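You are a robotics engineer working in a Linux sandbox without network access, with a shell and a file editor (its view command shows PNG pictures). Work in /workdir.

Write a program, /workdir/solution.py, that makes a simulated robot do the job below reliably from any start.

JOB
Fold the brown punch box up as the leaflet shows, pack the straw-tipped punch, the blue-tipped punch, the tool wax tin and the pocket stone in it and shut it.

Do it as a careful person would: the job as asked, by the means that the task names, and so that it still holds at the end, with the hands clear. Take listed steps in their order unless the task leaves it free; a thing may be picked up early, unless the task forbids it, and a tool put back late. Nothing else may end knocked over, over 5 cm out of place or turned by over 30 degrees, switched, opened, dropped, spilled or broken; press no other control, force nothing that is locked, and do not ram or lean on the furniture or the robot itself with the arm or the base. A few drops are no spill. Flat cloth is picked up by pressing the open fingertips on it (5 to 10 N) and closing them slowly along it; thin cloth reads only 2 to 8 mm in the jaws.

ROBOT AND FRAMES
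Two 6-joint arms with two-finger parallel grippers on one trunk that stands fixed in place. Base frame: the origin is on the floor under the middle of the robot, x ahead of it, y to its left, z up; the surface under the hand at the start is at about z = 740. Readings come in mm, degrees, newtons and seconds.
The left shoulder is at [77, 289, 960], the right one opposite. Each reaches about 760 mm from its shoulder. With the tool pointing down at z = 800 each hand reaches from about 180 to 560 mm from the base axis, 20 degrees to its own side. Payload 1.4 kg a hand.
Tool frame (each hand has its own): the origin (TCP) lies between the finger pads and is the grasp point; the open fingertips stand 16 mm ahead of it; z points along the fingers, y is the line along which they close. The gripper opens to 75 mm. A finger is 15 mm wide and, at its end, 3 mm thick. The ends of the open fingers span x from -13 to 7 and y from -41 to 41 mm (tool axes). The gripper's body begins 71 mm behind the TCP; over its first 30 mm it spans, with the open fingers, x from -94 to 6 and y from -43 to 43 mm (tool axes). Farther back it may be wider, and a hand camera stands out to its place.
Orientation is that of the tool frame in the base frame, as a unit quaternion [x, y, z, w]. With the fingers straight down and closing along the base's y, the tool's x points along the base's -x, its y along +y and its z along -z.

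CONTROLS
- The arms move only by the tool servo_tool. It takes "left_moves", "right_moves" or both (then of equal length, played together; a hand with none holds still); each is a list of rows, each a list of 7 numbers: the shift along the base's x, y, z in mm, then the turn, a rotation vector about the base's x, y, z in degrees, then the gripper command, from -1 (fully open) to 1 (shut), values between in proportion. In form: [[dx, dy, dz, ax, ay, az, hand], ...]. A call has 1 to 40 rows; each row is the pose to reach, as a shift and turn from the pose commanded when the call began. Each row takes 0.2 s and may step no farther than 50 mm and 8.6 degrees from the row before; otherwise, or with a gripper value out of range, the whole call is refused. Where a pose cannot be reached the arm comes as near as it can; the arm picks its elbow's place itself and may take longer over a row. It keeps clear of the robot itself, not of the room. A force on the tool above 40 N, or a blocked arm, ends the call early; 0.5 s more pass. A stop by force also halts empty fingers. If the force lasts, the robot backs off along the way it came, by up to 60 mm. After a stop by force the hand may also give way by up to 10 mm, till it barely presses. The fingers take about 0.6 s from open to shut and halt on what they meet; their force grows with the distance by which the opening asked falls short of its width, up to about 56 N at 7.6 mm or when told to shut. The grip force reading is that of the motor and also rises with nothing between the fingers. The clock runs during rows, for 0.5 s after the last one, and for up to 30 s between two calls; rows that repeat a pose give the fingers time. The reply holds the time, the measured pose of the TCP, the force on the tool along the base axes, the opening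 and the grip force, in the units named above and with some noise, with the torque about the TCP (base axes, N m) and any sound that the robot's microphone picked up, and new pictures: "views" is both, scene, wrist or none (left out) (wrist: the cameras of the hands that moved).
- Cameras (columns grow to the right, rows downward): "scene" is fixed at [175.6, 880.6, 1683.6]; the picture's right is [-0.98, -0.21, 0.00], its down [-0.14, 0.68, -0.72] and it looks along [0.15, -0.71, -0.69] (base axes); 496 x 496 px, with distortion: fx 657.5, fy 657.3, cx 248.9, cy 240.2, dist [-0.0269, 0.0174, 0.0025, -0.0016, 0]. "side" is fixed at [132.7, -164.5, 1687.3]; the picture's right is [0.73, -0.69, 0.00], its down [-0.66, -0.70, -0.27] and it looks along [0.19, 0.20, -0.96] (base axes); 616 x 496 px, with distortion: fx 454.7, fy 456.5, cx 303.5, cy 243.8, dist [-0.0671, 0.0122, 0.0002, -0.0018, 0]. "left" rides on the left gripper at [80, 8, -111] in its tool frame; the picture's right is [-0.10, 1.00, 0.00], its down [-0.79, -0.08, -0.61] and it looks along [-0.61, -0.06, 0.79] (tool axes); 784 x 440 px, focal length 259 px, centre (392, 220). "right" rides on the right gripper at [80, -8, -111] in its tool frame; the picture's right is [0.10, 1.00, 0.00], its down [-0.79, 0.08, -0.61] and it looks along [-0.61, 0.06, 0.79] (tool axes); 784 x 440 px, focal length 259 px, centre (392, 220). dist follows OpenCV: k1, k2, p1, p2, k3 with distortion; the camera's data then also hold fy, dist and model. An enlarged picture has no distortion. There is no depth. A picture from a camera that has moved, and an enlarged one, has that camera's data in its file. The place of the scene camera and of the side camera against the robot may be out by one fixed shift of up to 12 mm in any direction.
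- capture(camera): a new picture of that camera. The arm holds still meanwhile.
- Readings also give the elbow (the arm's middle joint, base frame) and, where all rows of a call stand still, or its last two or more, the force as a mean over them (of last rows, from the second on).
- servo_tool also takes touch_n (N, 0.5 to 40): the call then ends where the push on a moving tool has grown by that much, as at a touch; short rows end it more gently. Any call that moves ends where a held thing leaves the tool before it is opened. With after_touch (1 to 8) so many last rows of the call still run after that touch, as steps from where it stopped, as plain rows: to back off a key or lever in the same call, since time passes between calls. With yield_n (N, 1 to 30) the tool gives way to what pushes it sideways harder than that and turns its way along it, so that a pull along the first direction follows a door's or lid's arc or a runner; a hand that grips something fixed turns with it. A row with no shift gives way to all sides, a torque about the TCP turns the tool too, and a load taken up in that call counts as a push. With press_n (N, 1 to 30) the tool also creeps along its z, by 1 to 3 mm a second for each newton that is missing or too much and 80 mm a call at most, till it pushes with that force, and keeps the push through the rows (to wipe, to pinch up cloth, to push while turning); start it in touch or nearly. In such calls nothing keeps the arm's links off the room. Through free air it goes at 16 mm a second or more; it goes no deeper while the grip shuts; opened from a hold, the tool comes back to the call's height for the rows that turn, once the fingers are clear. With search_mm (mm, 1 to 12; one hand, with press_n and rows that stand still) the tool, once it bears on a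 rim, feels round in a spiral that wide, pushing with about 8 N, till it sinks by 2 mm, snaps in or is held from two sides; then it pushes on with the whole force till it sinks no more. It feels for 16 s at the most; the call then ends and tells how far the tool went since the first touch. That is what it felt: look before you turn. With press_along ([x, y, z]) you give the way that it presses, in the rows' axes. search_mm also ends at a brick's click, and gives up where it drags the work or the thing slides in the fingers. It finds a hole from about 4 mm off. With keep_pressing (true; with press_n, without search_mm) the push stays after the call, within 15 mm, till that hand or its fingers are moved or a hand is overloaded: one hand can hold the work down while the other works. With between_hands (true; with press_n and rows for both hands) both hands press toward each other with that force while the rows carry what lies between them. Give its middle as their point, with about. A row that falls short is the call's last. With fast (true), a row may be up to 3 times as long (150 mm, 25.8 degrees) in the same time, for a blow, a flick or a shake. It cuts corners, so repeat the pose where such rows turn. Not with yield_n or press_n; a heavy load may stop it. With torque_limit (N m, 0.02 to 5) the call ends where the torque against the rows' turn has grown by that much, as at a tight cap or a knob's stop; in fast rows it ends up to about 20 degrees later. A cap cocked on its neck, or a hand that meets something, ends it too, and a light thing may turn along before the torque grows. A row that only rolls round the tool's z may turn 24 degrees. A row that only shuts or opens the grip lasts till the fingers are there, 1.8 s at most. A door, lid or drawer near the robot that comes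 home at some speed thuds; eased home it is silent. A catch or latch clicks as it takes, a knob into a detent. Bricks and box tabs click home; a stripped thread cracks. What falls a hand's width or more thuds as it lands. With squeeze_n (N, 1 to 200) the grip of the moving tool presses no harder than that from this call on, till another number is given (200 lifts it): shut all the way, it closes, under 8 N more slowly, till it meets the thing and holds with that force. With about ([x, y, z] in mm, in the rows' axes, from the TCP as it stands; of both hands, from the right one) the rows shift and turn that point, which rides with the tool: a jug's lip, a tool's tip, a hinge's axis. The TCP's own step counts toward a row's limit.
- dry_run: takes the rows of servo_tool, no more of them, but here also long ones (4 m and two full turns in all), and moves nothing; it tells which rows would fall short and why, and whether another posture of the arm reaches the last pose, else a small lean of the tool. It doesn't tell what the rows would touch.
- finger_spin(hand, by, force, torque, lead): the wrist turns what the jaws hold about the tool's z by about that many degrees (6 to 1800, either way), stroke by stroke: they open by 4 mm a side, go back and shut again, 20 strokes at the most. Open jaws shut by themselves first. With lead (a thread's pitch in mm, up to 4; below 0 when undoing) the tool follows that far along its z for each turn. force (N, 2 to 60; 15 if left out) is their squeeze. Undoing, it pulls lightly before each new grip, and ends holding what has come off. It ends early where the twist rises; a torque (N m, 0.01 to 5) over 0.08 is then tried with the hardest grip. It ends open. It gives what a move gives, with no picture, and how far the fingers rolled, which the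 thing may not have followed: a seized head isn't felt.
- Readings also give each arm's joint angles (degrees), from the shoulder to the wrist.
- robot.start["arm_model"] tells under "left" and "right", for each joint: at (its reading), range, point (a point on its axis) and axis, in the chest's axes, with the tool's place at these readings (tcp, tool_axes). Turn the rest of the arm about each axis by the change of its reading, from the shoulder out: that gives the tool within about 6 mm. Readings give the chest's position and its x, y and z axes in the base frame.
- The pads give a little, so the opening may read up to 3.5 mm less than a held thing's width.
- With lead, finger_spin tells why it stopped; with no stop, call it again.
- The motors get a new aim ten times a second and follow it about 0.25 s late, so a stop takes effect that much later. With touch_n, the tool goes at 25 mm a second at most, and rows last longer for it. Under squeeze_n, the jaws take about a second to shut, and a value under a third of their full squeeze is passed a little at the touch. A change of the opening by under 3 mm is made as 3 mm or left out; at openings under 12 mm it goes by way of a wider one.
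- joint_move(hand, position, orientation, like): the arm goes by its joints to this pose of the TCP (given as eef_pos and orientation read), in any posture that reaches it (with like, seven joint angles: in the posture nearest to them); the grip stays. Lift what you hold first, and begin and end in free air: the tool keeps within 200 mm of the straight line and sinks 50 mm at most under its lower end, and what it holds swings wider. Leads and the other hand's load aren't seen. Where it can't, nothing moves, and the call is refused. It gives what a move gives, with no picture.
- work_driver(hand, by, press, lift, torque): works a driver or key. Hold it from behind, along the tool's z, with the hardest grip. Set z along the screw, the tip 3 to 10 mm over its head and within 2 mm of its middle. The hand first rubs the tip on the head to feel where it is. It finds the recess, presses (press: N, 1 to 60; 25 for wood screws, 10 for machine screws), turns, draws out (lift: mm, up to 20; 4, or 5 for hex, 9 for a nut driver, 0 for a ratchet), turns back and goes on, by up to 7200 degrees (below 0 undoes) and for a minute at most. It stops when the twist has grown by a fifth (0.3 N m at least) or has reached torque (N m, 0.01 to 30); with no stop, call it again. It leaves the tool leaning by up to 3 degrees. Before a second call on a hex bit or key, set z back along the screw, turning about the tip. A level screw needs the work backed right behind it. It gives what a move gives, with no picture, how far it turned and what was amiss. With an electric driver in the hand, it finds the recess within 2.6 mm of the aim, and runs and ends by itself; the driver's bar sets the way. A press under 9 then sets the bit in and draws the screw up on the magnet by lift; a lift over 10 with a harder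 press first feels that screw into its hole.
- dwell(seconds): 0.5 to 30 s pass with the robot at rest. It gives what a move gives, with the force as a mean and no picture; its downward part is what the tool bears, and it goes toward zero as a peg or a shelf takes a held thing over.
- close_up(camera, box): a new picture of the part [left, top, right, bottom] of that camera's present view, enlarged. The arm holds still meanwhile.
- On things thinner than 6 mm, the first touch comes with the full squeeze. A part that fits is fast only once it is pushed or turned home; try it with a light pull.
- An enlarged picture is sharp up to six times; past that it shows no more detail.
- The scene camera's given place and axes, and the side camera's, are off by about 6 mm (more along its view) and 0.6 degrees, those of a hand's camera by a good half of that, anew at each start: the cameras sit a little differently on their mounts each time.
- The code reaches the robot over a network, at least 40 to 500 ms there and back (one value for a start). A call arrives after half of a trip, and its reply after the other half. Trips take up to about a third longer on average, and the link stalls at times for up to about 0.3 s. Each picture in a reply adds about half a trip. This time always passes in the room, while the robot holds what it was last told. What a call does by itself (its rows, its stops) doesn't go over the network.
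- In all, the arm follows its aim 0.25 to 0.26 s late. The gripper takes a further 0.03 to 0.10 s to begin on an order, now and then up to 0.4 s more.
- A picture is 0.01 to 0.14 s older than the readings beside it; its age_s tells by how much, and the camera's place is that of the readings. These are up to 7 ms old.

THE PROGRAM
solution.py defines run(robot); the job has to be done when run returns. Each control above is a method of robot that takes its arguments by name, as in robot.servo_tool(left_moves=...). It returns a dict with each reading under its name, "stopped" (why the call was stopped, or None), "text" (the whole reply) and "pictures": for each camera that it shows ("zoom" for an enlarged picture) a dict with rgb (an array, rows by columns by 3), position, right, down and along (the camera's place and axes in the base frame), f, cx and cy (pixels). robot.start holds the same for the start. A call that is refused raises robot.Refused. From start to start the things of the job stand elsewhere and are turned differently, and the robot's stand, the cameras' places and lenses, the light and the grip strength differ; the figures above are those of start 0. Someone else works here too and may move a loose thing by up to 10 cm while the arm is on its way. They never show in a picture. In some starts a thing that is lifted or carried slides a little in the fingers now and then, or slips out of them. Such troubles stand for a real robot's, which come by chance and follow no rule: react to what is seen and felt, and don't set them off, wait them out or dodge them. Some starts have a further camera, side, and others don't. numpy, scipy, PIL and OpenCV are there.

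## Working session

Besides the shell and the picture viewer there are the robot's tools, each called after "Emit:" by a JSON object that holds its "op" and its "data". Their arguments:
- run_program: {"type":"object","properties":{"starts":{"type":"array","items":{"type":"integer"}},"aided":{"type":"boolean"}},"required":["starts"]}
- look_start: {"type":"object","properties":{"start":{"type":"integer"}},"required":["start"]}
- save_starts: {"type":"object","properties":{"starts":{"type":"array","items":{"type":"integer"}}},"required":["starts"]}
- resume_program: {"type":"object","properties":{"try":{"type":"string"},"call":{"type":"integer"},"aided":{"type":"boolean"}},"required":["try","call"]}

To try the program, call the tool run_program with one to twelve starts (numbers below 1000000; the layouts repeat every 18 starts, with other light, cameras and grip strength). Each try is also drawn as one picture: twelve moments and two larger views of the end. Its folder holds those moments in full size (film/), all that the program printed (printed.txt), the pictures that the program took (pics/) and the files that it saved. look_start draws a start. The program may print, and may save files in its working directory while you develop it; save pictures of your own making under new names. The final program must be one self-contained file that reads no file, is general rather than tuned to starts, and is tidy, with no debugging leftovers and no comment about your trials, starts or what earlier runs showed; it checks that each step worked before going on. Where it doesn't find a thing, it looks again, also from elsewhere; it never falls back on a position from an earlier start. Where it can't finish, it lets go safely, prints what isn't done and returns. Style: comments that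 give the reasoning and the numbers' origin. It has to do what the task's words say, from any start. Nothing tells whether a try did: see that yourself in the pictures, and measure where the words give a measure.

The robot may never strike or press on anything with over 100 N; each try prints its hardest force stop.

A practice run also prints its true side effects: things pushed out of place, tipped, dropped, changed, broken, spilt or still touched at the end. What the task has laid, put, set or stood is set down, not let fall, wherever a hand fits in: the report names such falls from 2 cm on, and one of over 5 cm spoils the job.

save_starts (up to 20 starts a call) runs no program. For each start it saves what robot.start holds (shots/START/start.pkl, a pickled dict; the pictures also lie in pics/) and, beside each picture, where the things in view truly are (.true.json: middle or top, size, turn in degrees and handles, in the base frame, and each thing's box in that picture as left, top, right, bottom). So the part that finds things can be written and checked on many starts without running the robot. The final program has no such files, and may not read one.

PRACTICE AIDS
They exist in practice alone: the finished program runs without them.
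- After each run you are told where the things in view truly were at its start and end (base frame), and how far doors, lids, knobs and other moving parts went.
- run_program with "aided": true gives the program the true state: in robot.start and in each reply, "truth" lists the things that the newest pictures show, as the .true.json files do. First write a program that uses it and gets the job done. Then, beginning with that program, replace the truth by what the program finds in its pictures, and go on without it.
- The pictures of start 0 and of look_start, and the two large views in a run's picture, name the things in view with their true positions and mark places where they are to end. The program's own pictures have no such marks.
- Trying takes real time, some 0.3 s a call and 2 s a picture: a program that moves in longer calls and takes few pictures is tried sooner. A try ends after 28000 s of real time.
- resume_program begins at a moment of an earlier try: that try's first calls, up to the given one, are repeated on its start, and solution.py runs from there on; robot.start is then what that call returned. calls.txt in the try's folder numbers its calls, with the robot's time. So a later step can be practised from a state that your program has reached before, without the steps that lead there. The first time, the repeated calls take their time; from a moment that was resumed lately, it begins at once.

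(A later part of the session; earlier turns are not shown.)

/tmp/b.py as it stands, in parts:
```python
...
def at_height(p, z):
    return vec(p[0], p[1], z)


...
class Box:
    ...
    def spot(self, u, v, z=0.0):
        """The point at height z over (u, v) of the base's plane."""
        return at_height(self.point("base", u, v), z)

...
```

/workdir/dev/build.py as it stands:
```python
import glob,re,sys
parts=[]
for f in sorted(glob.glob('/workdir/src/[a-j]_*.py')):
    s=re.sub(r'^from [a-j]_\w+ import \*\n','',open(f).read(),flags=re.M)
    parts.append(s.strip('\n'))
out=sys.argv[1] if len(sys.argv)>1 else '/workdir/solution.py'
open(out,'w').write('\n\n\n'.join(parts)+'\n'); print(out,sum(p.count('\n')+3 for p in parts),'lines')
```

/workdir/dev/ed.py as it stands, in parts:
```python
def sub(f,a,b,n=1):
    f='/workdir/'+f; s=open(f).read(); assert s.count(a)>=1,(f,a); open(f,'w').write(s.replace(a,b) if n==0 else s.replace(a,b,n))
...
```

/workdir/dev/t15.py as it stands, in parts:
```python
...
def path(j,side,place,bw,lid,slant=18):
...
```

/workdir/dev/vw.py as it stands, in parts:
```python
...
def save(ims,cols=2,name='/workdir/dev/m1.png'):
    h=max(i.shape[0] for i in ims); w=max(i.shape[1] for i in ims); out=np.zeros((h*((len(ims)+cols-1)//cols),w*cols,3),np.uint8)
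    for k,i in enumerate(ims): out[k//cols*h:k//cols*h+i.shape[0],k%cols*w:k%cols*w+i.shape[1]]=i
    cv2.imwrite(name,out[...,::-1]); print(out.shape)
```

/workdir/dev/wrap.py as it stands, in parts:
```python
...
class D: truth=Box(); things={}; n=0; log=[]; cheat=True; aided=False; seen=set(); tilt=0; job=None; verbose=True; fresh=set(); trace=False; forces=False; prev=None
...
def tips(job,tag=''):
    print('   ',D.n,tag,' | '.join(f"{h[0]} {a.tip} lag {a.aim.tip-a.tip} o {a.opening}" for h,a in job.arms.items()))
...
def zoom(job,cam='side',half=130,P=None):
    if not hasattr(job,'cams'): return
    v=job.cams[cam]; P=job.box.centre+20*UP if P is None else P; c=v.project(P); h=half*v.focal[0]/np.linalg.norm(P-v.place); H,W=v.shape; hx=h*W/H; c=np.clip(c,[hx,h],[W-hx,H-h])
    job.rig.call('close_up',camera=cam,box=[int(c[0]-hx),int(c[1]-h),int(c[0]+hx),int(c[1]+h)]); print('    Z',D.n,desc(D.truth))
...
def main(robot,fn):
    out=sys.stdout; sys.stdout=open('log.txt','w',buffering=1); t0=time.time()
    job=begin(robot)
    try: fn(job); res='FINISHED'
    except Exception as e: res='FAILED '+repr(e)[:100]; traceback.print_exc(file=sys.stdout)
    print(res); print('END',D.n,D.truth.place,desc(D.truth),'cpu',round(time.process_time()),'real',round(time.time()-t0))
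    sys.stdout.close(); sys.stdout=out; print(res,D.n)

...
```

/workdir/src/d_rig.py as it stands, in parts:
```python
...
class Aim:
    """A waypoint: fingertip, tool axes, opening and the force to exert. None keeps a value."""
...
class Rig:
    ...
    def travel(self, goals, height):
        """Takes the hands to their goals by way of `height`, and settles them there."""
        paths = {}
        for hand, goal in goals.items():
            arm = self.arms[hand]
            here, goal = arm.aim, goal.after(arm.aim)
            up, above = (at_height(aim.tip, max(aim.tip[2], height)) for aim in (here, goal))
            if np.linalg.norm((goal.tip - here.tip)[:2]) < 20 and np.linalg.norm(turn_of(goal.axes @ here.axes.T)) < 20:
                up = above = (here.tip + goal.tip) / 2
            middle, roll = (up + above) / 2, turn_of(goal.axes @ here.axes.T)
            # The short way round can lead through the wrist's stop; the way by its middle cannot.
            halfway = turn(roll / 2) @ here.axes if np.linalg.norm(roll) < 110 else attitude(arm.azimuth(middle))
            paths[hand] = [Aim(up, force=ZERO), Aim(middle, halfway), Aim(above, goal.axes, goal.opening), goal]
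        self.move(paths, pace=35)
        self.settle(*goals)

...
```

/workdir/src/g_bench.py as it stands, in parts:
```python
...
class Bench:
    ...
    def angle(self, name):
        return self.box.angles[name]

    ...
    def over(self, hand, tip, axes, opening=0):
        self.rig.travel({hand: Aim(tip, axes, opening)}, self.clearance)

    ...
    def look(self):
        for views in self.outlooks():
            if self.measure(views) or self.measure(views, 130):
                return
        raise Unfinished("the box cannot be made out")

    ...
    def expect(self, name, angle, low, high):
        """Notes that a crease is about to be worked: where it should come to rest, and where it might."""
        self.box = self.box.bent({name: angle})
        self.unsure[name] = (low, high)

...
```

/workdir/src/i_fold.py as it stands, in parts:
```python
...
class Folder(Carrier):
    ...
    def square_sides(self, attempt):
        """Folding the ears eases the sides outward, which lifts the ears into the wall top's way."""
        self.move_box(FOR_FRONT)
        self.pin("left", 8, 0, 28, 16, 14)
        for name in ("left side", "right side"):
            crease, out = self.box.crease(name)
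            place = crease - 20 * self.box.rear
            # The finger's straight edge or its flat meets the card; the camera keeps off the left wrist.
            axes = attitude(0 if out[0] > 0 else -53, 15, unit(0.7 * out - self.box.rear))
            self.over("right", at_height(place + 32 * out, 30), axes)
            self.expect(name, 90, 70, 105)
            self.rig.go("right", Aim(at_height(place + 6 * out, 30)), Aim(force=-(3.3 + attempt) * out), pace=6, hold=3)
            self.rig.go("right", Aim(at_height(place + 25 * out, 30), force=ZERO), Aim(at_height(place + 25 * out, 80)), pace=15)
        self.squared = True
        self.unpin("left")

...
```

```bash
cd /workdir; ls runs | tail -8; cat runs/080_start14/log.txt | cut -c1-220 | head -70; grep -n "MARK\|look/measure" runs/077_start14/log.txt | cut -c1-200 | sed -n 1,40p
```

```text
077_start15
077_start16
077_start17
077_start5
077_start8
078_start5
079_start8
080_start14
    f 255 over 53 9 [-3.2  2.8  1. ] [-1.7 -0.9  0.4] o 75.0 g 0.1 [ 386.6 -169.8  879.1] 
    ~ 256 over 53 [386. -51.  90.] ls=79 lfe=82 lbe=95 rs=77 rfe=82 rbe=88
  257 pin/glance ok n257 0.97 d[-14.2  -4.7  -0.8] 
    f 258 pin 195 14 [ 1.3  0.1 17.2] [-1.5  0.  -0.3] o 75.0 g 0.1 [ 386.7 -169.9  879.2] 
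    f 260 over 53 12 [ 1.1 -1.  17.8] [-0.8  0.5  0. ] o 0.0 g 38.6 [264.4 -62.1 797.6] 
    f 262 over 53 2 [ 2.   0.1 18.1] [-0.3 -0.5  0.3] o 0.0 g 37.5 [264.5 -61.8 794.8] 
    f 264 over 53 2 [ 1.  -0.3 18.7] [ 0.8  0.9 -0.4] o 0.0 g 38.0 [267.1 -60.8 797.6] 
    f 266 square_sides 168 10 [ 0.6  0.2 17.1] [-5.5 -1.8  1.9] o 0.0 g 38.7 [292.5 -64.6 797. ] 
    ~ 267 square_sides 168  ls=92
    f 268 square_sides 169 7 [ 1.1  0.2 18.8] [ 0.  -0.1 -0.9] o 0.0 g 38.3 [271.1 -61.2 848.4] 
    f 270 over 53 12 [ 1.3 -0.8 18.3] [-7.6 -4.6  6.4] o 0.0 g 37.9 [499.7 -66.4 815.5] 
    ~ 271 over 53  rs=70
    f 272 over 53 2 [ 0.5  0.8 18. ] [ 1.1 -0.2  0.8] o 0.0 g 38.1 [502.  -71.5 772.2] 
    ~ 273 over 53  rs=17
    f 274 over 53 2 [ 1.7  0.1 18. ] [ 9.3  4.1 -2.4] o 0.0 g 37.8 [469.4 -70.4 772.3] 
    ~ 275 over 53  rs=44
    f 276 square_sides 168 8 [ 0.9  0.5 18.5] [-6.6 -1.7 -0.5] o 0.0 g 38.4 [453.8 -64.1 789.2] 
    f 278 square_sides 169 7 [ 1.   0.1 18.4] [-1.3  0.   0. ] o 0.0 g 38.1 [488.3 -66.9 844.1] 
    f 280 unpin 201 14 [ 2.4 -2.2 -1.5] [-1.8  0.  -0.1] o 0.0 g 38.0 [488.5 -66.9 844.1] 
    f 282 outlooks 68 9 [-0.3  0.5  0.7] [ 2.3  1.2 -0.1] o 75.0 g 0.0 [ 387.3 -168.8  881.6] 
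    f 284 outlooks 68 2 [ 1.8 -0.8 -0.6] [ 0.3 -0.3  0.3] o 75.0 g 0.1 [ 382.2 -170.5  877.1] 
    f 286 outlooks 68 2 [ 0.1 -0.1 -0.3] [-0.6  0.8 -0.1] o 75.0 g 0.1 [ 388.9 -170.   879.4] 
  289 f/look ok n605 0.83 d[-11.5  -4.2  -0.5] ls=92-1 rs=44+22
    f 290 over 53 9 [-0.3  0.7  0.4] [-0.8  0.   0. ] o 75.0 g 0.0 [ 389.  -170.1  879.5] 
    f 292 over 53 2 [-0.2 -0.2  0.2] [ 0.3  0.3 -0.8] o 75.0 g 0.2 [ 389.  -170.1  879.5] 
  294 pin/glance ok n258 0.91 d[-12.6  -2.8  -0.5] rs=44+22
    f 295 pin 195 14 [ 0.7  0.  18.1] [0.8 0.  0.1] o 75.0 g 0.1 [ 389.1 -170.1  879.5] 
    f 297 over 53 12 [ 0.7 -0.2 18.2] [ 0.5 -0.5  0.8] o 0.0 g 39.7 [267.5 -61.5 796.7] 
    f 299 square_sides 168 10 [-0.2 -0.7 18.1] [-6.4 -0.7  0. ] o 0.0 g 39.7 [292.4 -65.2 796.1] 
    f 301 square_sides 169 7 [-0.6  0.3 17.8] [ 0.4 -0.3 -0.5] o 0.0 g 40.2 [272.8 -60.1 848.6] 
    f 303 over 53 12 [-0.2  0.5 17.5] [-10.4  -3.4   1.1] o 0.0 g 39.6 [494.1 -65.8 792.5] 
    f 305 over 53 2 [ 0.3  0.7 18.4] [-3.3 -0.9 -1.5] o 0.0 g 39.8 [488.2 -68.9 783.6] 
    ~ 306 over 53  rs=42
    f 307 over 53 2 [ 0.7  0.5 18.4] [ 3.5  1.5 -0.7] o 0.0 g 40.2 [493.5 -67.1 785.3] 
    f 309 square_sides 168 10 [-0.3  0.9 16.9] [4.1 0.5 0.3] o 0.0 g 39.4 [440.1 -69.5 790.4] 
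    ~ 310 square_sides 168  rs=44
    f 311 square_sides 169 7 [-0.2  0.2 18.6] [-9.3 -3.4 -1.3] o 0.0 g 39.3 [509.9 -58.2 833.5] 
    f 313 unpin 201 14 [ 1.3 -0.7 -1.1] [-6.  -1.3 -0.4] o 0.0 g 39.4 [513.4 -56.7 837.7] 
FINISHED
END 314 [386. -52.  90.] ls=92 lfe=82 lbe=95 rs=44 rfe=82 rbe=88 cpu 2 real 90
15:MARK raising the right side #0 call 99 t 157.5
16:MARK moving the box #0 call 100 t 158.6
23:MARK raising the left side #0 call 148 t 241.5
28:MARK folding the back ears #0 call 189 t 311.7
29:MARK moving the box #0 call 190 t 312.8
36:MARK folding the front ears #0 call 231 t 406.2
41:MARK squaring the sides #0 call 254 t 468.1
46:MARK squaring the sides #1 call 271 t 497.2
49:MARK squaring the sides #2 call 290 t 532.9
52:MARK squaring the sides #3 call 311 t 570.5
```

```bash
cd /workdir; cat src/c_view.py src/f_things.py
```

```text
from b_box import *
# ----------------------------------------------------------------------------------------------
# Seeing. Colours are log ratios, which do not depend on brightness. In every camera the card is
# about 0.055 redder (log R/G) than the table, and grey things are about 0.3 less warm (log R/B).
# ----------------------------------------------------------------------------------------------
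CARD_HUE = 0.055


def log_colours(rgb, blur):
    logs = np.log(cv2.GaussianBlur(rgb.astype(np.float32), (0, 0), blur) + 4)
    return logs[..., 0] - logs[..., 1], logs[..., 0] - logs[..., 2], logs.mean(2)


def disc(radius):
    return cv2.getStructuringElement(cv2.MORPH_ELLIPSE, (2 * radius + 1,) * 2)


def lookup(image, px, outside=0.0):
    """The image's values at pixel positions of any shape (..., 2)."""
    flat = (px.reshape(-1, 2) - 0.5).astype(np.float32)
    padded = np.resize(flat, (len(flat) // 1000 + 1, 1000, 2))
    values = cv2.remap(image, padded, None, cv2.INTER_LINEAR, borderValue=outside)
    return values.ravel()[:len(flat)].reshape(px.shape[:-1])


class View:
    """A picture with its camera's place and its colour maps, which count from the table's colour."""

    def __init__(self, picture, table=None):
        self.rgb = picture["rgb"]
        self.place = picture["position"] - TABLE_TOP
        self.axes = np.array([picture[k] for k in ("right", "down", "along")]).T
        self.focal = np.array([picture["f"], picture.get("fy", picture["f"])])
        self.middle = np.array([picture["cx"], picture["cy"]])
        self.distortion = picture.get("dist")
        colours = log_colours(self.rgb, 1.3)
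        self.table = self.table_colour(colours) if table is None else table
        self.red, self.warm = colours[0] - self.table[0], colours[1] - self.table[1]
        self.light = log_colours(self.rgb, 0.6)[2]
        self.shade = colours[2] - np.percentile(colours[2], 85)
        # Card in deep shadow turns redder, so what is dark without being red is not card.
        foreign = (self.warm < -0.17) | (self.red > 0.38) | ((self.shade < -1) & (self.red < CARD_HUE))
        foreign = cv2.morphologyEx(foreign.astype(np.uint8), cv2.MORPH_OPEN, disc(2))
        self.clear = 1 - cv2.dilate(foreign, disc(2)).astype(np.float32)

    def table_colour(self, colours):
        """Most of the work area is table or card, both bright and warm; the table is the less red."""
        area = np.array([(x, y, 0.0) for x in range(270, 600, 6) for y in range(-360, 300, 6)])
        red, warm, light = (lookup(c, self.project(area), np.nan) for c in colours)
        bright = light > np.nanpercentile(light, 80) - 0.5
        wood = bright & (warm > np.percentile(warm[bright], 70) - 0.17)
        return np.percentile(red[wood], 30), np.percentile(warm[wood], 30)

    def project(self, points):
        local = (points - self.place) @ self.axes
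        depth = np.maximum(local[..., 2], 1.0)
        x, y = local[..., 0] / depth, local[..., 1] / depth
        if self.distortion is not None:
            k1, k2, p1, p2, _ = self.distortion
            r2 = np.minimum(x * x + y * y, 1.0)
            gain = 1 + k1 * r2 + k2 * r2 * r2
            x, y = (x * gain + 2 * p1 * x * y + p2 * (r2 + 2 * x * x),
                    y * gain + 2 * p2 * x * y + p1 * (r2 + 2 * y * y))
        return np.stack([x, y], -1) * self.focal + self.middle

    def nudge(self, change, pivot):
        """Moves the camera: three shifts, then three turns about `pivot`."""
        R = turn(change[3:])
        self.place = pivot + R @ (self.place - pivot) + change[:3]
        self.axes = R @ self.axes


def card_hits(frames, eye, points):
    """For each panel and point: how far beyond the point the line of sight meets the panel
    (below 0 where the panel hides the point), and NaN where it misses it."""
    R, t = frames
    start = np.einsum("kji,kj->ki", R, eye - t)[:, None]
    ray = (points - eye) @ R
    reach = -start[..., 2] / np.where(abs(ray[..., 2]) < 1e-6, 1e-6, ray[..., 2])
    on_card = panel_under(start[..., :2] + reach[..., None] * ray[..., :2]) == np.arange(len(R))[:, None]
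    return np.where(on_card & (reach > 0), (reach - 1) * np.linalg.norm(points - eye, axis=1), np.nan)


class Edges:
    """The edges of a box as a view should show them. Two things mark an edge: the step of hue
    where card ends against the table, and the dark band of flutes where a cut faces the camera."""

    def __init__(self, view, box, panels):
        self.view = view
        frames = box.frames()
        chosen = np.isin(EDGE_PANEL, [NAMES.index(name) for name in panels])
        panel = EDGE_PANEL[chosen]
        R = frames[0][panel]
        place = np.einsum("nij,nj->ni", R, EDGE_PLACE[chosen]) + frames[1][panel]
        out = np.einsum("nij,nj->ni", R, EDGE_OUT[chosen])
        along = np.cross(R[:, :, 2], out)
        to_eye = unit(view.place - place)
        across = unit(np.cross(along, to_eye))
        across *= np.where((across * out).sum(1) < 0, -1, 1)[:, None]
        px = view.project(place)
        sideways = view.project(place + across) - px
        tangent = view.project(place + along) - px
        stretch = unit(tangent) * np.maximum(3, 3.2 * np.linalg.norm(tangent, axis=1, keepdims=True))
        normal = unit(tangent)[:, ::-1] * [-1, 1]
        scale = (sideways * normal).sum(1)
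        normal, scale = normal * np.sign(scale)[:, None], abs(scale)
        width = np.where(EDGE_CUT[chosen], abs((R[:, :, 2] * across).sum(1)), 1) * CARD * scale
        hits = card_hits(frames, view.place, place)
        hits[panel, np.arange(len(panel))] = np.nan
        seen = ~(hits < -3).any(0) & (abs((along * to_eye).sum(1)) < 0.95)
        seen &= ((px > 3) & (px < np.array(view.light.shape[::-1]) - 3)).all(1)
        beyond = place + across * ((width / 2 + 3.5) / np.maximum(scale, 1e-3))[:, None]
        rim = np.isnan(card_hits(frames, view.place, beyond)).all(0)
        rim &= abs((out * across).sum(1)) > 0.15
        band = EDGE_CUT[chosen] & ((out * to_eye).sum(1) > 0) & (width > 1.0)
        keep = seen & (rim | band)
        self.panel, self.place, self.across = panel[keep], place[keep], across[keep]
        self.px, self.stretch, self.normal = px[keep], stretch[keep], normal[keep]
        self.width, self.rim, self.band = width[keep], rim[keep], band[keep]

    def evidence(self, offsets):
        """For each edge point and each offset across the edge (px): the strength of the edge
        there (1 is a clear one), and whether the picture is free of other things there."""
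        def read(image, across, lengths=np.linspace(-1, 1, 6)):
            px = self.px[:, None] + (offsets + across[:, None])[..., None] * self.normal[:, None]
            return lookup(image, px + np.multiply.outer(lengths, self.stretch)[:, :, None])

        view, half = self.view, self.width / 2
        free = np.minimum(read(view.clear, half + 2.5, [0.0]), read(view.clear, -half - 2.5, [0.0]))[0] > 0.5
        within, beyond = read(view.red, half - 2).mean(0) / CARD_HUE, read(view.red, half + 2).mean(0) / CARD_HUE
        hue = (within - beyond) / 0.8 * np.clip(2.6 - 1.8 * beyond, 0, 1)
        inside = (read(view.light, half * 0.4) + read(view.light, -half * 0.4)) / 2
        sides = np.array([read(view.light, half + 1.2), read(view.light, -half - 1.2)])
        level = sides.mean(1)
        dark = (level.min(0) + 0.3 * np.minimum(np.ptp(level, axis=0), 0.25) - inside.mean(0)) / 0.2
        fluted = (inside.std(0) - sides.std(1).mean(0)) / 0.1
        band = np.maximum(dark, 0.15 * dark) + fluted + 0.3 * np.clip(hue, -1, 1) * self.rim[:, None]
        return np.where(self.band[:, None], band, hue) * free, free

    def support(self):
        """For each edge point: 1 where the picture bears it out, -1 where not, 0 where hidden."""
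        strength, free = self.evidence(np.arange(-1.5, 1.6, 0.75))
        return np.clip(2.5 * strength.max(1) - 1.4, -1, 1) * free[:, 2]


def search_box(view, box, panels, reach, spacing, yaws):
    """The best place within `reach` on a grid: card hue just inside the outline, table outside."""
    edges = Edges(view, box, panels)
    if not any(box.angles.values()):
        rim = EDGE_CUT & (panel_under((EDGE_PLACE + 8 * EDGE_OUT)[:, :2]) < 0)
        place, across = EDGE_PLACE[rim], EDGE_OUT[rim]
    else:
        R = turn(UP * box.yaw)
        place, across = (edges.place[edges.rim] - box.centre) @ R, edges.across[edges.rim] @ R
    every = max(1, len(place) // 110)
    pairs = place[::every] + np.array([-1, 1])[:, None, None] * across[::every] * max(3, spacing * 0.8)
    hue = np.where(view.clear > 0.5, np.clip(view.red / CARD_HUE, 0, 1), np.nan).astype(np.float32)
    steps = np.arange(-reach, reach + 0.1, spacing)
    centres = box.centre + np.array([(x, y, 0) for x in steps for y in steps])
    best = (-np.inf, box)
    for yaw in box.yaw + np.asarray(yaws):
        px = view.project(centres[:, None, None] + pairs @ turn(UP * yaw).T)
        values = lookup(hue, px, np.nan)
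        scores = np.nan_to_num(values[:, 0] - values[:, 1] - 0.2).sum(1)
        if scores.max() > best[0]:
            best = (scores.max(), Box(centres[scores.argmax()], wrap(yaw), box.angles))
    return best[1]


def edge_misses(view, box, panels, radius, pivot):
    """How far (px) each edge in the picture lies from the model's, how far that can be trusted,
    and how it changes with the camera's place (6), the box's (3) and each crease's angle."""
    edges = Edges(view, box, panels)
    offsets = np.arange(-radius, radius + 0.1, 0.5)
    strength, _ = edges.evidence(offsets)
    ranked = np.tanh(strength / 1.5) * (1 - 0.25 * (offsets / radius) ** 2)
    peak, rows = ranked.argmax(1), np.arange(len(strength))
    inner = np.clip(peak, 1, len(offsets) - 2)
    a, b, c = (strength[rows, inner + i] for i in (-1, 0, 1))
    miss = offsets[inner] + 0.5 * np.clip(0.5 * (a - c) / np.minimum(a - 2 * b + c, -1e-6), -1, 1)
    trust = np.clip(2 * b - 0.8, 0, 1) * (peak == inner) * np.where(edges.band, 1, 0.6)
    pull = np.stack([((view.project(edges.place + e * 0.1) - edges.px) * edges.normal).sum(1) * 10
                     for e in np.eye(3)], 1)

    def twist(about):
        return np.radians(np.cross(edges.place - about, pull))

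    columns = [-pull, -twist(pivot), pull[:, :2], twist(box.centre)[:, 2:]]
    for k, name in enumerate(NAMES[1:], 1):
        crease, into = box.crease(name)
        axis = np.cross(into, box.inward(PANELS[name][0]))
        columns.append((twist(crease) @ axis * CARRIES[edges.panel, k])[:, None])
    return miss, trust, np.hstack(columns)


def fit_box(views, box, camera_play, box_play, angle_play, panels=NAMES, radii=(9, 6, 4, 3, 2, 2)):
    """Draws the model's edges onto the pictures', by moving the cameras, the box and the creases,
    each held back by its play (one standard deviation; mm and degrees). Returns the box and the
    information that the edges give about the cameras' places and then the box's numbers."""
    shared = 6 * len(views)
    plays = np.r_[np.tile(np.repeat(camera_play, 3), len(views)), box_play[0], box_play,
                  [angle_play.get(name, 0) for name in NAMES[1:]]]
    prior = np.diag(1 / np.maximum(plays, 1e-3) ** 2)
    total, pivot = np.zeros(len(plays)), box.centre
    for radius in radii:
        miss, trust, slopes = zip(*(edge_misses(view, box, panels, radius, pivot) for view in views))
        miss, trust = np.concatenate(miss), np.concatenate(trust)
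        J = np.hstack([block_diag(*(s[:, :6] for s in slopes)), np.vstack(slopes)[:, 6:]])
        step = np.zeros(len(plays))
        for scale in np.geomspace(radius, max(0.8, radius / 4), 6):
            # Neighbouring points share their errors, hence the low weight for each.
            weight = trust / (1 + ((miss - J @ step) / scale) ** 2) ** 2 / (1.5 * scale ** 2)
            information = J.T @ (J * weight[:, None])
            step = np.linalg.solve(information + prior, J.T @ (weight * miss) - prior @ total)
        total += step
        for view, change in zip(views, step[:shared].reshape(-1, 6)):
            view.nudge(change, pivot)
        x, y, yaw, *bends = step[shared:]
        angles = {name: box.angles[name] + bend for name, bend in zip(NAMES[1:], bends) if name in angle_play}
        box = Box(box.centre + vec(x, y), wrap(box.yaw + yaw), {**box.angles, **angles})
    return box, information


def agreement(views, box, panels=NAMES):
    """How many edge points the pictures bear out, and their share of those in sight."""
    support = np.concatenate([Edges(view, box, panels).support() for view in views])
    return (support > 0).sum(), (support > 0).sum() / max(1, (support != 0).sum())


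def scan_creases(views, box, scans):
    """The box with each crease of `scans` at the angle in its range that the pictures bear out
    best. A panel carries those beyond it, so the scan starts both from what is expected and from
    the low ends."""
    def rating(trial, names):
        panels = [panel for panel in NAMES if set(names) & set(lineage(panel))]
        return sum(np.maximum(Edges(view, trial, panels).support(), -0.3).sum() for view in views)

    results = []
    for trial in (box, box.bent({name: low for name, (low, _) in scans.items()})):
        for name, (low, high) in scans.items():
            trial = max((trial.bent({name: angle}) for angle in np.arange(low, high + 1, 2.5)), key=partial(rating, names=[name]))
        results.append(trial)
    return max(results, key=partial(rating, names=scans))


def locate_box(views, box, scans, reach=0):
    """Measures the box, starting from its last known state. `scans` gives the range of each crease
    that has just been worked. With `reach` it is first searched for that far around."""
    steady = [name for name in NAMES if not set(lineage(name)) & set(scans)]
    give = {name: 1.5 * len(views) for name in NAMES[1:] if box.angles[name] not in (0, LOCKED.get(name))}
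    if reach:
        guesses = [search_box(view, box, steady, reach, 6, np.arange(-45, 46, 5)) for view in views]
        guesses = [fit_box(views, guess, (0, 0), (10, 4), {}, steady, (9, 6, 4))[0] for guess in guesses]
        box = max(guesses, key=lambda guess: agreement(views, guess, steady)[0])
    box = fit_box(views, box, (0.7, 0.15), (8, 3), give, steady, (9, 6, 4, 3))[0]
    box = scan_creases(views, box, scans) if scans else box
    return fit_box(views, box, (0.7, 0.15), (3, 1), {**give, **dict.fromkeys(scans, 3)}, radii=(4, 3, 2, 2))[0]


from e_cal import *
# ----------------------------------------------------------------------------------------------
# The things to pack, in the order of the job. Each is found by a colour of its own (the whole
# thing, or a punch's 25 mm tip) and checked against its outline, with table or card around it.
# ----------------------------------------------------------------------------------------------
class Thing:
    def __init__(self, name, size, colour, berth, tipped=False):
        self.name, self.colour, self.tipped = name, colour, tipped
        self.length, self.width, self.height = size
        self.berth = berth
        self.centre, self.yaw = ZERO, 0.0
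        self.packed = False

    @property
    def round(self):
        return self.length == self.width

    def outline(self, margin=0.0, count=24):
        """Points around the thing at half its height, about its middle; a punch points along x."""
        ring = np.array([bearing(a) for a in np.arange(count) * 360 / count])
        if not self.round:
            ring /= abs(ring).max(1, keepdims=True)
        return ring * vec(self.length / 2 + margin, self.width / 2 + margin)

    def footprint(self, margin=0.0):
        return self.centre + self.outline(margin) @ turn(UP * self.yaw).T

    def pattern(self):
        """(colour, points where it should show) for each part of the thing and its surroundings."""
        inside = np.vstack([self.outline(-3), self.outline(-3) * 0.6])
        if not self.tipped:
            return [(self.colour, inside), ("wood", self.outline(12))]
        tip = np.array([(self.length / 2 - back, y, 0) for back in (8, 12, 16) for y in (-1.5, 1.5)])
        return [(self.colour, tip), ("steel", inside[inside[:, 0] < self.length / 2 - 30]), ("wood", self.outline(12))]


def things_to_pack():
    """Sizes as measured in the pictures. The berths (u, v) leave room for a finger at each side."""
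    return [Thing("straw-tipped punch", (116, 19, 19), "straw", (38, 0), tipped=True),
            Thing("blue-tipped punch", (95, 17, 17), "blue", (14, 0), tipped=True),
            Thing("tool wax tin", (45, 45, 18), "green", (-23, 38)),
            Thing("pocket stone", (60, 22, 16), "red", (-28, -24))]


def colour_map(view, colour):
    red, warm = view.red, view.warm
    mask = {
        "straw": lambda: (warm > 0.3) & (warm > 2.2 * red) & (view.shade > -1.2),
        "blue": lambda: warm < -0.62,
        "green": lambda: (red < -0.25) & (red - warm < 0.12),
        "red": lambda: (red > 0.24) & (warm < 1.4 * red) & (view.shade > -1.5),
        "steel": lambda: (warm < -0.17) & (warm > -0.62),
        "wood": lambda: (abs(warm - 0.08) < 0.28) & (abs(red - 0.05) < 0.15) & (view.shade > -1.3),
    }[colour]().astype(np.uint8)
    # The white lettering on the tin counts as the tin.
    return cv2.morphologyEx(mask, cv2.MORPH_CLOSE, disc(4 if colour == "green" else 1)).astype(np.float32)


def spot_thing(view, thing, floor=0.0):
    """The thing's best place in a view: (merit, centre, yaw). The merit is the match, from 0 to 1,
    less what is asked of it. Other things in the room match by under 0.6; the nearer to the
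    thing's last known place, the less will do."""
    height = floor + thing.height / 2
    plane = np.dstack([*np.meshgrid(np.arange(130, 790, 2.0), np.arange(-560, 520, 2.0)), np.full((540, 330), height)])
    pattern = [(colour_map(view, colour), points) for colour, points in thing.pattern()]
    patches = (lookup(pattern[0][0], view.project(plane)) > 0.5).astype(np.uint8)
    _, _, stats, middles = cv2.connectedComponentsWithStats(patches)
    area = 200 if thing.tipped else thing.length * thing.width
    anchor = pattern[0][1].mean(0)
    guesses = [(plane[0, 0] + vec(*middle * 2) - turn(UP * yaw) @ anchor, yaw, 0)
               for size, middle in zip(stats[1:, 4] * 4, middles[1:]) if 0.2 * area < size < 4 * area
               for yaw in ((0,) if thing.round else range(0, 360, 5))]
    # A punch that lies as expected need not show its tip, which its own shank may hide.
    guesses += [(at_height(thing.centre, height), thing.yaw + swing, 0.55 * thing.tipped) for swing in (-8, -4, 0, 4, 8)]
    shifts = np.array([(x, y, 0) for x in range(-6, 7, 3) for y in range(-6, 7, 3)])
    best = (0.0, None, 0.0)
    for guess, yaw, granted in guesses:
        centres, R = guess + shifts, turn(UP * yaw)
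        own, *rest = (lookup(image, view.project(centres[:, None] + points @ R.T)).mean(1) for image, points in pattern)
        merits = np.maximum(own, granted) * np.prod(rest, 0)
        merits -= np.interp(np.linalg.norm(guess - thing.centre), [20, 40, 120, 200], [0.3, 0.45, 0.5, 0.68])
        if merits.max() > best[0]:
            best = (merits.max(), centres[merits.argmax()], yaw)
    if best[1] is None:
        return best

    # The silhouette's middle and long axis give the exact place.
    merit, centre, yaw = best
    solid = np.max([image for image, _ in pattern[:-1]], 0)
    grid = np.array([(x, y, 0.0) for x in np.arange(-thing.length / 2 - 8, thing.length / 2 + 8.1)
                     for y in np.arange(-thing.width / 2 - 8, thing.width / 2 + 8.1)])
    for _ in range(2):
        R = turn(UP * yaw)
        points = grid[lookup(solid, view.project(centre + grid @ R.T)) > 0.5]
        middle = points.mean(0)
        axis = np.linalg.eigh(np.cov(points[:, :2].T))[1][:, 1]
        if thing.tipped:
            middle[0] = np.percentile(points[:, 0], [0.5, 99.7]).mean()
        centre, yaw = centre + R @ middle, yaw + (0 if thing.round else wrap(heading(axis), 180))
    return merit, centre, yaw
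```

```bash
cd /workdir; sed -n 1,48p runs/077_start14/log.txt | cut -c1-200; ls runs/080_start14/pics | head -40
```

```text
CAL 22 [335.  -27.1   8.1] [-13.   -3.1  -0.9] [ 1.  -0.2 -0.1 -1.   1.6  1.8] [-0.7 -0.5  0.6  4.5  0.4  2.5]
  carry 34 blue-tipped punch left [457.9 281.    8.5] 183 ([464.0, 286.0, 748.0], -177.0) -> [(array([460., 335.,   0.]), 0)]
  sight 37 stays blue-t True 0.70 [ 7.  -1.9]
  sight 39 stays blue-t True 0.70 [ 8.  -2.2]
  sight 52 clear_bench blue-t True 0.69 [ 8. -1.]
  carry 55 pocket stone right [ 423.7 -205.6    8. ] 65 ([438.0, -200.0, 748.0], -123.0) -> [(array([ 515., -220.,    0.]), 90)]
  sight 59 stays pocket True 0.70 [0.3 0.6]
  sight 63 stays pocket True 0.70 [0.5 0.6]
  sight 74 clear_bench pocket True 0.70 [-0.  -1.7]
  carry 75 tool wax tin right [ 350.5 -339.     9. ] 0 ([366.0, -336.0, 749.0], -104.0) -> [(array([ 330., -350.,    0.]), None)]
  sight 78 stays tool w True 0.70 [-1.4  1.5]
  sight 81 stays tool w True 0.70 [-0.8  2.2]
  sight 93 clear_bench tool w True 0.70 [-1.6  1.9]
  98 do/look ok n427 0.96 d[-13.6  -2.7  -0.9] 
MARK raising the right side #0 call 99 t 157.5
MARK moving the box #0 call 100 t 158.6
  103 drag/glance ok n155 0.95 d[-12.8  -2.9  -0.9] 
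  111 persist/look ok n429 0.95 d[-11.8  -2.7  -0.5] 
  114 pin/glance ok n168 0.83 d[-13.3  -3.1  -0.5] 
  117 pry/glance ok n132 0.97 d[-12.1  -2.2  -0.4] 
  127 raise_side/glance ok n139 0.95 d[-12.8  -0.5  -0.6] rs=36-1
  147 persist/look ok n533 0.98 d[-13.1  -2.   -0.8] rs=91-1 rfe=-28-2 rbe=-28+1
MARK raising the left side #0 call 148 t 241.5
  150 pin/glance ok n198 0.98 d[-13.7  -1.5  -0.7] 
  154 pry/glance ok n137 0.94 d[-12.1  -2.4  -0.5] 
  167 raise_side/glance ok n151 0.91 d[-13.3  -6.1  -0.8] ls=45-1
  188 persist/look ok n609 0.97 d[-12.4  -3.8  -0.6] ls=93-0 lfe=-38-4 lbe=-38-0
MARK folding the back ears #0 call 189 t 311.7
MARK moving the box #0 call 190 t 312.8
  194 pinch/glance ok n251 0.95 d[-13.2  -2.3  -0.7] 
  205 persist/look ok n656 0.97 d[-11.7  -4.3  -0.5] 
  207 pin/glance ok n323 0.90 d[-11.2  -4.6  -0.6] 
  212 push_ear/glance ok n215 0.73 d[-8.8 -3.9 -0.3] 
  220 push_ear/glance ok n326 0.94 d[-12.4  -4.4  -0.1] rs=79-1 rbe=88+4
  230 persist/look ok n656 0.96 d[-12.6  -4.5  -0.5] ls=82-1 lbe=95-1 rs=80-1 rbe=88-1
MARK folding the front ears #0 call 231 t 406.2
  235 pin/glance ok n303 0.96 d[-11.9  -3.6  -0.5] 
  238 push_ear/glance ok n241 0.74 d[-8.9 -5.4 -0.5] 
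  244 push_ear/glance ok n242 0.96 d[-12.6  -2.9  -0.4] rs=77+2 rfe=82-0
  253 persist/look ok n665 0.96 d[-12.9  -4.9  -0.5] ls=79-1 lfe=82+1 rs=77-0 rfe=82+0
MARK squaring the sides #0 call 254 t 468.1
  256 pin/glance ok n259 0.97 d[-14.4  -4.8  -0.8] 
  !! 261 servo_tool [] stopped in row 12 (right hand): the force on the tool passed its limit at 40 N (the readings are from after the stop); the commanded pose is now the measured one
squaring the sides: stopped in row 12 (right hand): the force on the tool passed its limit at 40 N (the readings are from after the stop); the commanded pose is now the measured one; trying again
  270 persist/look ok n740 0.97 d[-11.5  -4.4  -0.5] ls=92-1
MARK squaring the sides #1 call 271 t 497.2
  273 pin/glance ok n275 0.96 d[-13.3  -4.2  -0.6] 
  289 persist/look ok n617 0.83 d[-11.3  -4.5  -0.4] ls=92-2 rs=48+18
296_scene.json
296_scene.png
297_left.json
297_left.png
299_scene.json
299_scene.png
301_scene.json
301_scene.png
303_scene.json
303_scene.png
305_scene.json
305_scene.png
307_scene.json
307_scene.png
309_scene.json
309_scene.png
311_scene.json
311_scene.png
313_scene.json
313_scene.png
315_scene.json
315_scene.png
317_scene.json
317_scene.png
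319_scene.json
319_scene.png
321_scene.json
321_scene.png
323_scene.json
323_scene.png
325_scene.json
325_scene.png
327_scene.json
327_scene.png
328_left.json
328_left.png
329_right.json
329_right.png
331_scene.json
331_scene.png
```

```bash
cd /workdir; ls runs/080_start14/pics/*scene.png | head -12; python3 -c "
from PIL import Image
import glob,json
fs=sorted(glob.glob('runs/080_start14/pics/*scene.png'))[5:9]
im=Image.new('RGB',(1200,300*1+0))
W=Image.new('RGB',(1400,700))
for i,f in enumerate(fs[1:3]):
    a=Image.open(f); print(f,a.size)
    W.paste(a.crop((130,130,370,370)).resize((700,700),Image.LANCZOS),(700*i,0))
W.save('pics/s14.png')
"
```

```text
runs/080_start14/pics/296_scene.png
runs/080_start14/pics/299_scene.png
runs/080_start14/pics/301_scene.png
runs/080_start14/pics/303_scene.png
runs/080_start14/pics/305_scene.png
runs/080_start14/pics/307_scene.png
runs/080_start14/pics/309_scene.png
runs/080_start14/pics/311_scene.png
runs/080_start14/pics/313_scene.png
runs/080_start14/pics/315_scene.png
runs/080_start14/pics/317_scene.png
runs/080_start14/pics/319_scene.png
runs/080_start14/pics/309_scene.png (496, 496)
runs/080_start14/pics/311_scene.png (496, 496)
```

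View /workdir/pics/s14.png

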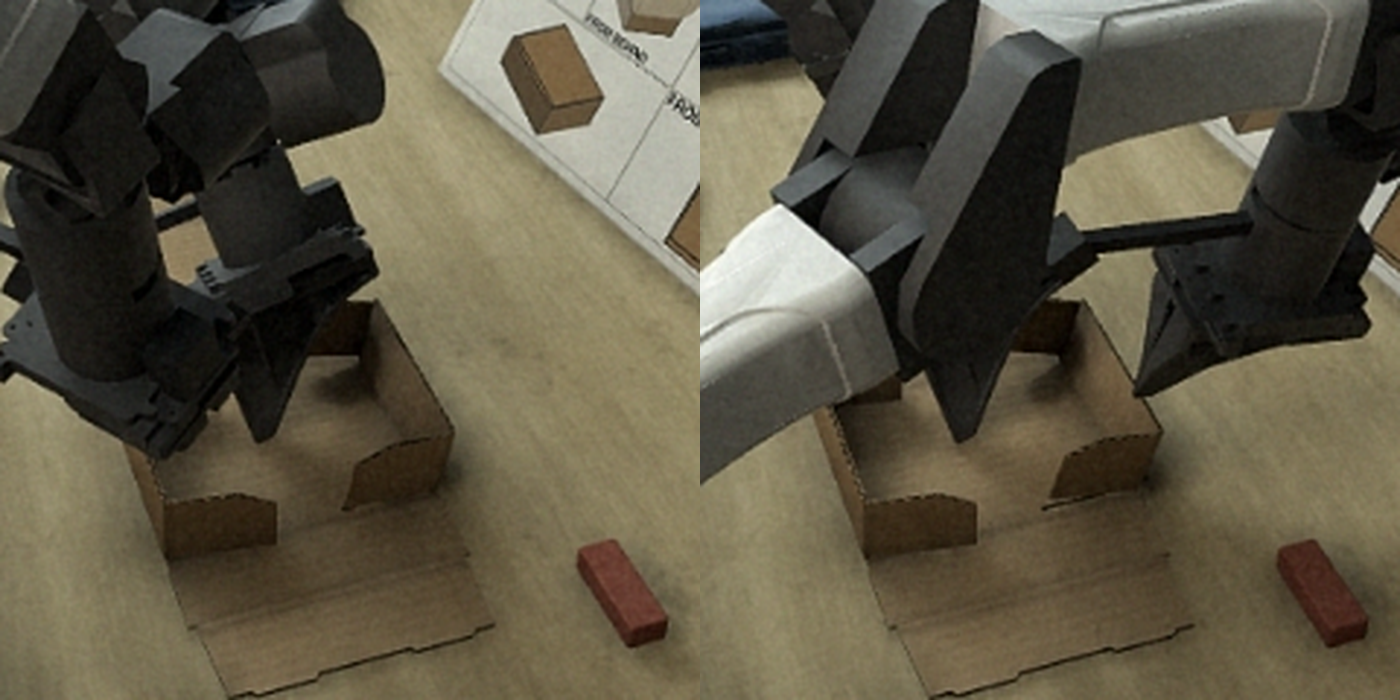

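```bash
cd /workdir; cat dev/ed.py; python3 - <<'E'
import sys; sys.path.insert(0,'dev')
from ed import *
sub('src/i_fold.py','''            self.over("right", at_height(place + 32 * out, 30), axes)
            self.expect(name, 90, 70, 105)
            self.rig.go("right", Aim(at_height(place + 6 * out, 30)), Aim(force=-(3.3 + attempt) * out), pace=6, hold=3)
''','''            outside = place + (24 + WALL * max(0, np.cos(np.radians(self.angle(name))))) * out
            self.over("right", at_height(outside, 70), axes)
            self.expect(name, 90, 30, 105)
            self.rig.go("right", Aim(at_height(outside, 30)), pace=12)
            self.rig.go("right", Aim(at_height(place + 6 * out, 30)), Aim(force=-(3.3 + attempt) * out), pace=6, hold=3)
''')
E
cat > solution.py <<'E'
import sys; sys.path[:0]=['/workdir/dev']
from wrap import *
D.cheat=False
def f(job):
    go=job.rig.go; 
    def g(hand,*a,**k):
        tips(job,'before'); 
        if hand=='right': zoom(job,'scene',110,job.box.spot(0,-40,30))
        go(hand,*a,**k)
    job.rig.go=g
    job.square_sides(0); job.rig.go=go; job.look()
def run(robot): main(robot,f)
E
```

```text
def sub(f,a,b,n=1):
    f='/workdir/'+f; s=open(f).read(); assert s.count(a)>=1,(f,a); open(f,'w').write(s.replace(a,b) if n==0 else s.replace(a,b,n))
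def swap(f,start,end,new):
    """replace from the text `start` up to (not including) the text `end` (None: end of file)"""
    f='/workdir/'+f; s=open(f).read(); a=s.index(start); b=len(s) if end is None else s.index(end,a+1); open(f,'w').write(s[:a]+new+s[b:])
```

Emit:
{"op": "resume_program", "data": {"try": "077_start14", "call": 254, "aided": true}}

```text
start 14: the program ran to its end; ended at 506 s after 27 calls; force stops 0; side effects: none; picture: runs/081_start14/film.png
truly, at the start (base frame, mm): brown punch box middle [348.0, -24.0, 741.0], turned -81.0 degrees; straw-tipped punch middle [258.0, 225.0, 749.0], turned -104.0 degrees; brown punch box inside top [349.0, -24.0, 743.0], turned -81.0 degrees; blue-tipped punch middle [464.0, 286.0, 748.0], turned -177.0 degrees; tool wax tin middle [366.0, -336.0, 749.0], turned -104.0 degrees; pocket stone middle [438.0, -200.0, 748.0], turned -123.0 degrees; brown punch box left side middle [332.0, 74.0, 741.0], turned to -0.0 degrees (shut 90.0, open 0.0); brown punch box right front ear middle [275.0, -136.0, 741.0], turned to -0.0 degrees (shut 90.0, open 0.0); brown punch box right side middle [363.0, -122.0, 741.0], turned to -0.0 degrees (shut 90.0, open 0.0); brown punch box left front ear middle [244.0, 60.0, 741.0], turned to -0.0 degrees (shut 90.0, open 0.0); brown punch box left back ear middle [417.0, 87.0, 741.0], turned to 0.0 degrees (shut 90.0, open 0.0); brown punch box front wall middle [262.0, -37.0, 741.0], turned to -0.0 degrees (shut 90.0, open 0.0); brown punch box wall top middle [236.0, -41.0, 741.0], turned to -0.0 degrees (shut 90.0, open 0.0); brown punch box inner wall middle [211.0, -45.0, 741.0], turned to 0.0 degrees (shut 90.0, open 0.0); brown punch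 box right back ear middle [448.0, -108.0, 741.0], turned to 0.0 degrees (shut 90.0, open 0.0); brown punch box back wall middle [433.0, -10.0, 741.0], turned to -0.0 degrees (shut 90.0, open 0.0)
truly, at the end (base frame, mm): brown punch box middle [386.0, -51.0, 742.0], turned 0.0 degrees; straw-tipped punch middle [258.0, 225.0, 749.0], turned -104.0 degrees; brown punch box inside top [386.0, -50.0, 743.0], turned 0.0 degrees; blue-tipped punch middle [466.0, 340.0, 748.0], turned -180.0 degrees; tool wax tin middle [346.0, -348.0, 749.0], turned -104.0 degrees; pocket stone middle [526.0, -216.0, 748.0], turned -89.0 degrees; brown punch box lid middle [385.0, 117.0, 742.0], turned to -0.0 degrees (shut 90.0, open 0.0); brown punch box inner wall middle [386.0, -190.0, 742.0], turned to -0.0 degrees (shut 90.0, open 0.0); brown punch box wall top middle [386.0, -164.0, 742.0], turned to 0.2 degrees (shut 90.0, open 0.0); brown punch box left front ear middle [339.0, -116.0, 763.0], turned to 81.9 degrees (shut 90.0, open 0.0); brown punch box right front ear middle [434.0, -116.0, 763.0], turned to 81.6 degrees (shut 90.0, open 0.0); brown punch box front wall middle [386.0, -138.0, 741.0], turned to -0.0 degrees (shut 90.0, open 0.0); brown punch box lid flap middle [384.0, 194.0, 742.0], turned to -0.0 degrees (shut 90.0, open 0.0); brown punch box left lid wing middle [296.0, 119.0, 742.0], turned to 0.1 degrees (shut 90.0, open 0.0); brown punch box back wall middle [385.0, 35.0, 742.0], turned to 0.0 degrees (shut 90.0, open 0.0); brown punch box right lid wing middle [473.0, 120.0, 742.0], turned to 0.1 degrees (shut 90.0, open 0.0)
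truly, parts that move: brown punch box left side turns from 90 (shut) to 0 (open) degrees: -0 at the start, -0 to 92.1 on the way, 92 at the end; brown punch box right front ear turns from 90 (shut) to 0 (open) degrees: -0 at the start, -0 to 81.7 on the way, 81.6 at the end; brown punch box right side turns from 90 (shut) to 0 (open) degrees: -0 at the start, -0 to 92 on the way, 91.5 at the end; brown punch box left front ear turns from 90 (shut) to 0 (open) degrees: -0 at the start, -0 to 81.9 on the way, 81.9 at the end; brown punch box left back ear turns from 90 (shut) to 0 (open) degrees: 0 at the start, 0 to 95.3 on the way, 95.3 at the end; brown punch box front wall turns from 90 (shut) to 0 (open) degrees: -0 at the start, -0 to -0 on the way, -0 at the end; brown punch box wall top turns from 90 (shut) to 0 (open) degrees: -0 at the start, -0 to 0.2 on the way, 0.2 at the end; brown punch box inner wall turns from 90 (shut) to 0 (open) degrees: 0 at the start, 0 to 0 on the way, -0 at the end
FINISHED 281
```

```bash
cd /workdir; cat runs/081_start14/log.txt | cut -c1-220; ls runs/081_start14/pics | grep zoom.png
```

```text
  256 pin/glance ok n255 0.98 d[-14.   -4.6  -0.6] 
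    256 before l [373.8 -48.7  62.1] lag [0. 0. 0.] o 0.0 | r [ 372.9 -180.4  119.9] lag [-0.1 -0.   0.2] o 75.0
    260 before l [374.8 -49.    6.6] lag [-2.7  1.4 -4.1] o 0.0 | r [261.2 -74.4  69.3] lag [0. 0. 0.] o 0.0
    Z 261 ls=79 lfe=82 lbe=95 rs=77 rfe=82 rbe=88
    262 before l [374.8 -49.    6.6] lag [-2.7  1.4 -4.1] o 0.0 | r [261.5 -75.2  30.2] lag [ 0.2  0.8 -0.2] o 0.0
    Z 263 ls=79 lfe=82 lbe=95 rs=77 rfe=82 rbe=88
    264 before l [374.9 -48.9   6.6] lag [-2.8  1.3 -4.1] o 0.0 | r [285.7 -77.5  29.9] lag [3.6 2.7 0.1] o 0.0
    Z 265 ls=92 lfe=82 lbe=95 rs=77 rfe=82 rbe=88
    269 before l [374.8 -49.    6.6] lag [-2.7  1.4 -4.1] o 0.0 | r [486.6 -76.4  73. ] lag [0. 0. 0.] o 0.0
    Z 270 ls=92 lfe=82 lbe=95 rs=77 rfe=82 rbe=88
    271 before l [374.8 -49.    6.6] lag [-2.7  1.4 -4.1] o 0.0 | r [478.1 -78.1  24.7] lag [4.3 1.4 5.3] o 0.0
    Z 272 ls=92 lfe=82 lbe=95 rs=77 rfe=82 rbe=88
    273 before l [374.8 -49.    6.6] lag [-2.7  1.4 -4.1] o 0.0 | r [459.  -74.2  30.9] lag [-4.7 -2.3 -0.9] o 0.0
    Z 274 ls=92 lfe=82 lbe=95 rs=92 rfe=82 rbe=88
    275 before l [374.8 -49.    6.6] lag [-2.7  1.4 -4.1] o 0.0 | r [471.3 -77.6  77.6] lag [2.  0.9 2.4] o 0.0
  281 f/look ok n737 0.97 d[-13.1  -5.1  -0.6] ls=92-1 rs=92-0
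FINISHED
END 281 [386. -51.  90.] ls=92 lfe=82 lbe=95 rs=92 rfe=82 rbe=88 cpu 2 real 38
301_zoom.png
303_zoom.png
305_zoom.png
311_zoom.png
313_zoom.png
315_zoom.png
```

```bash
cd /workdir; python3 - <<'E'
import sys; sys.path.insert(0,'dev')
from ed import *
sub('src/d_rig.py','''            paths[hand] = [Aim(up, force=ZERO), Aim(middle, halfway), Aim(above, goal.axes, goal.opening), goal]
''','''            # The arm trails its aim and would cut the corner, so it waits a row before it goes down.
            paths[hand] = [Aim(up, force=ZERO), Aim(middle, halfway), Aim(above, goal.axes, goal.opening), Aim(), goal]
''')
E
python3 dev/build.py && python3 -c "import solution" && python3 -m pyflakes solution.py 2>&1 | head
```

```text
/workdir/solution.py 1907 lines
python3.13: No module named pyflakes
```

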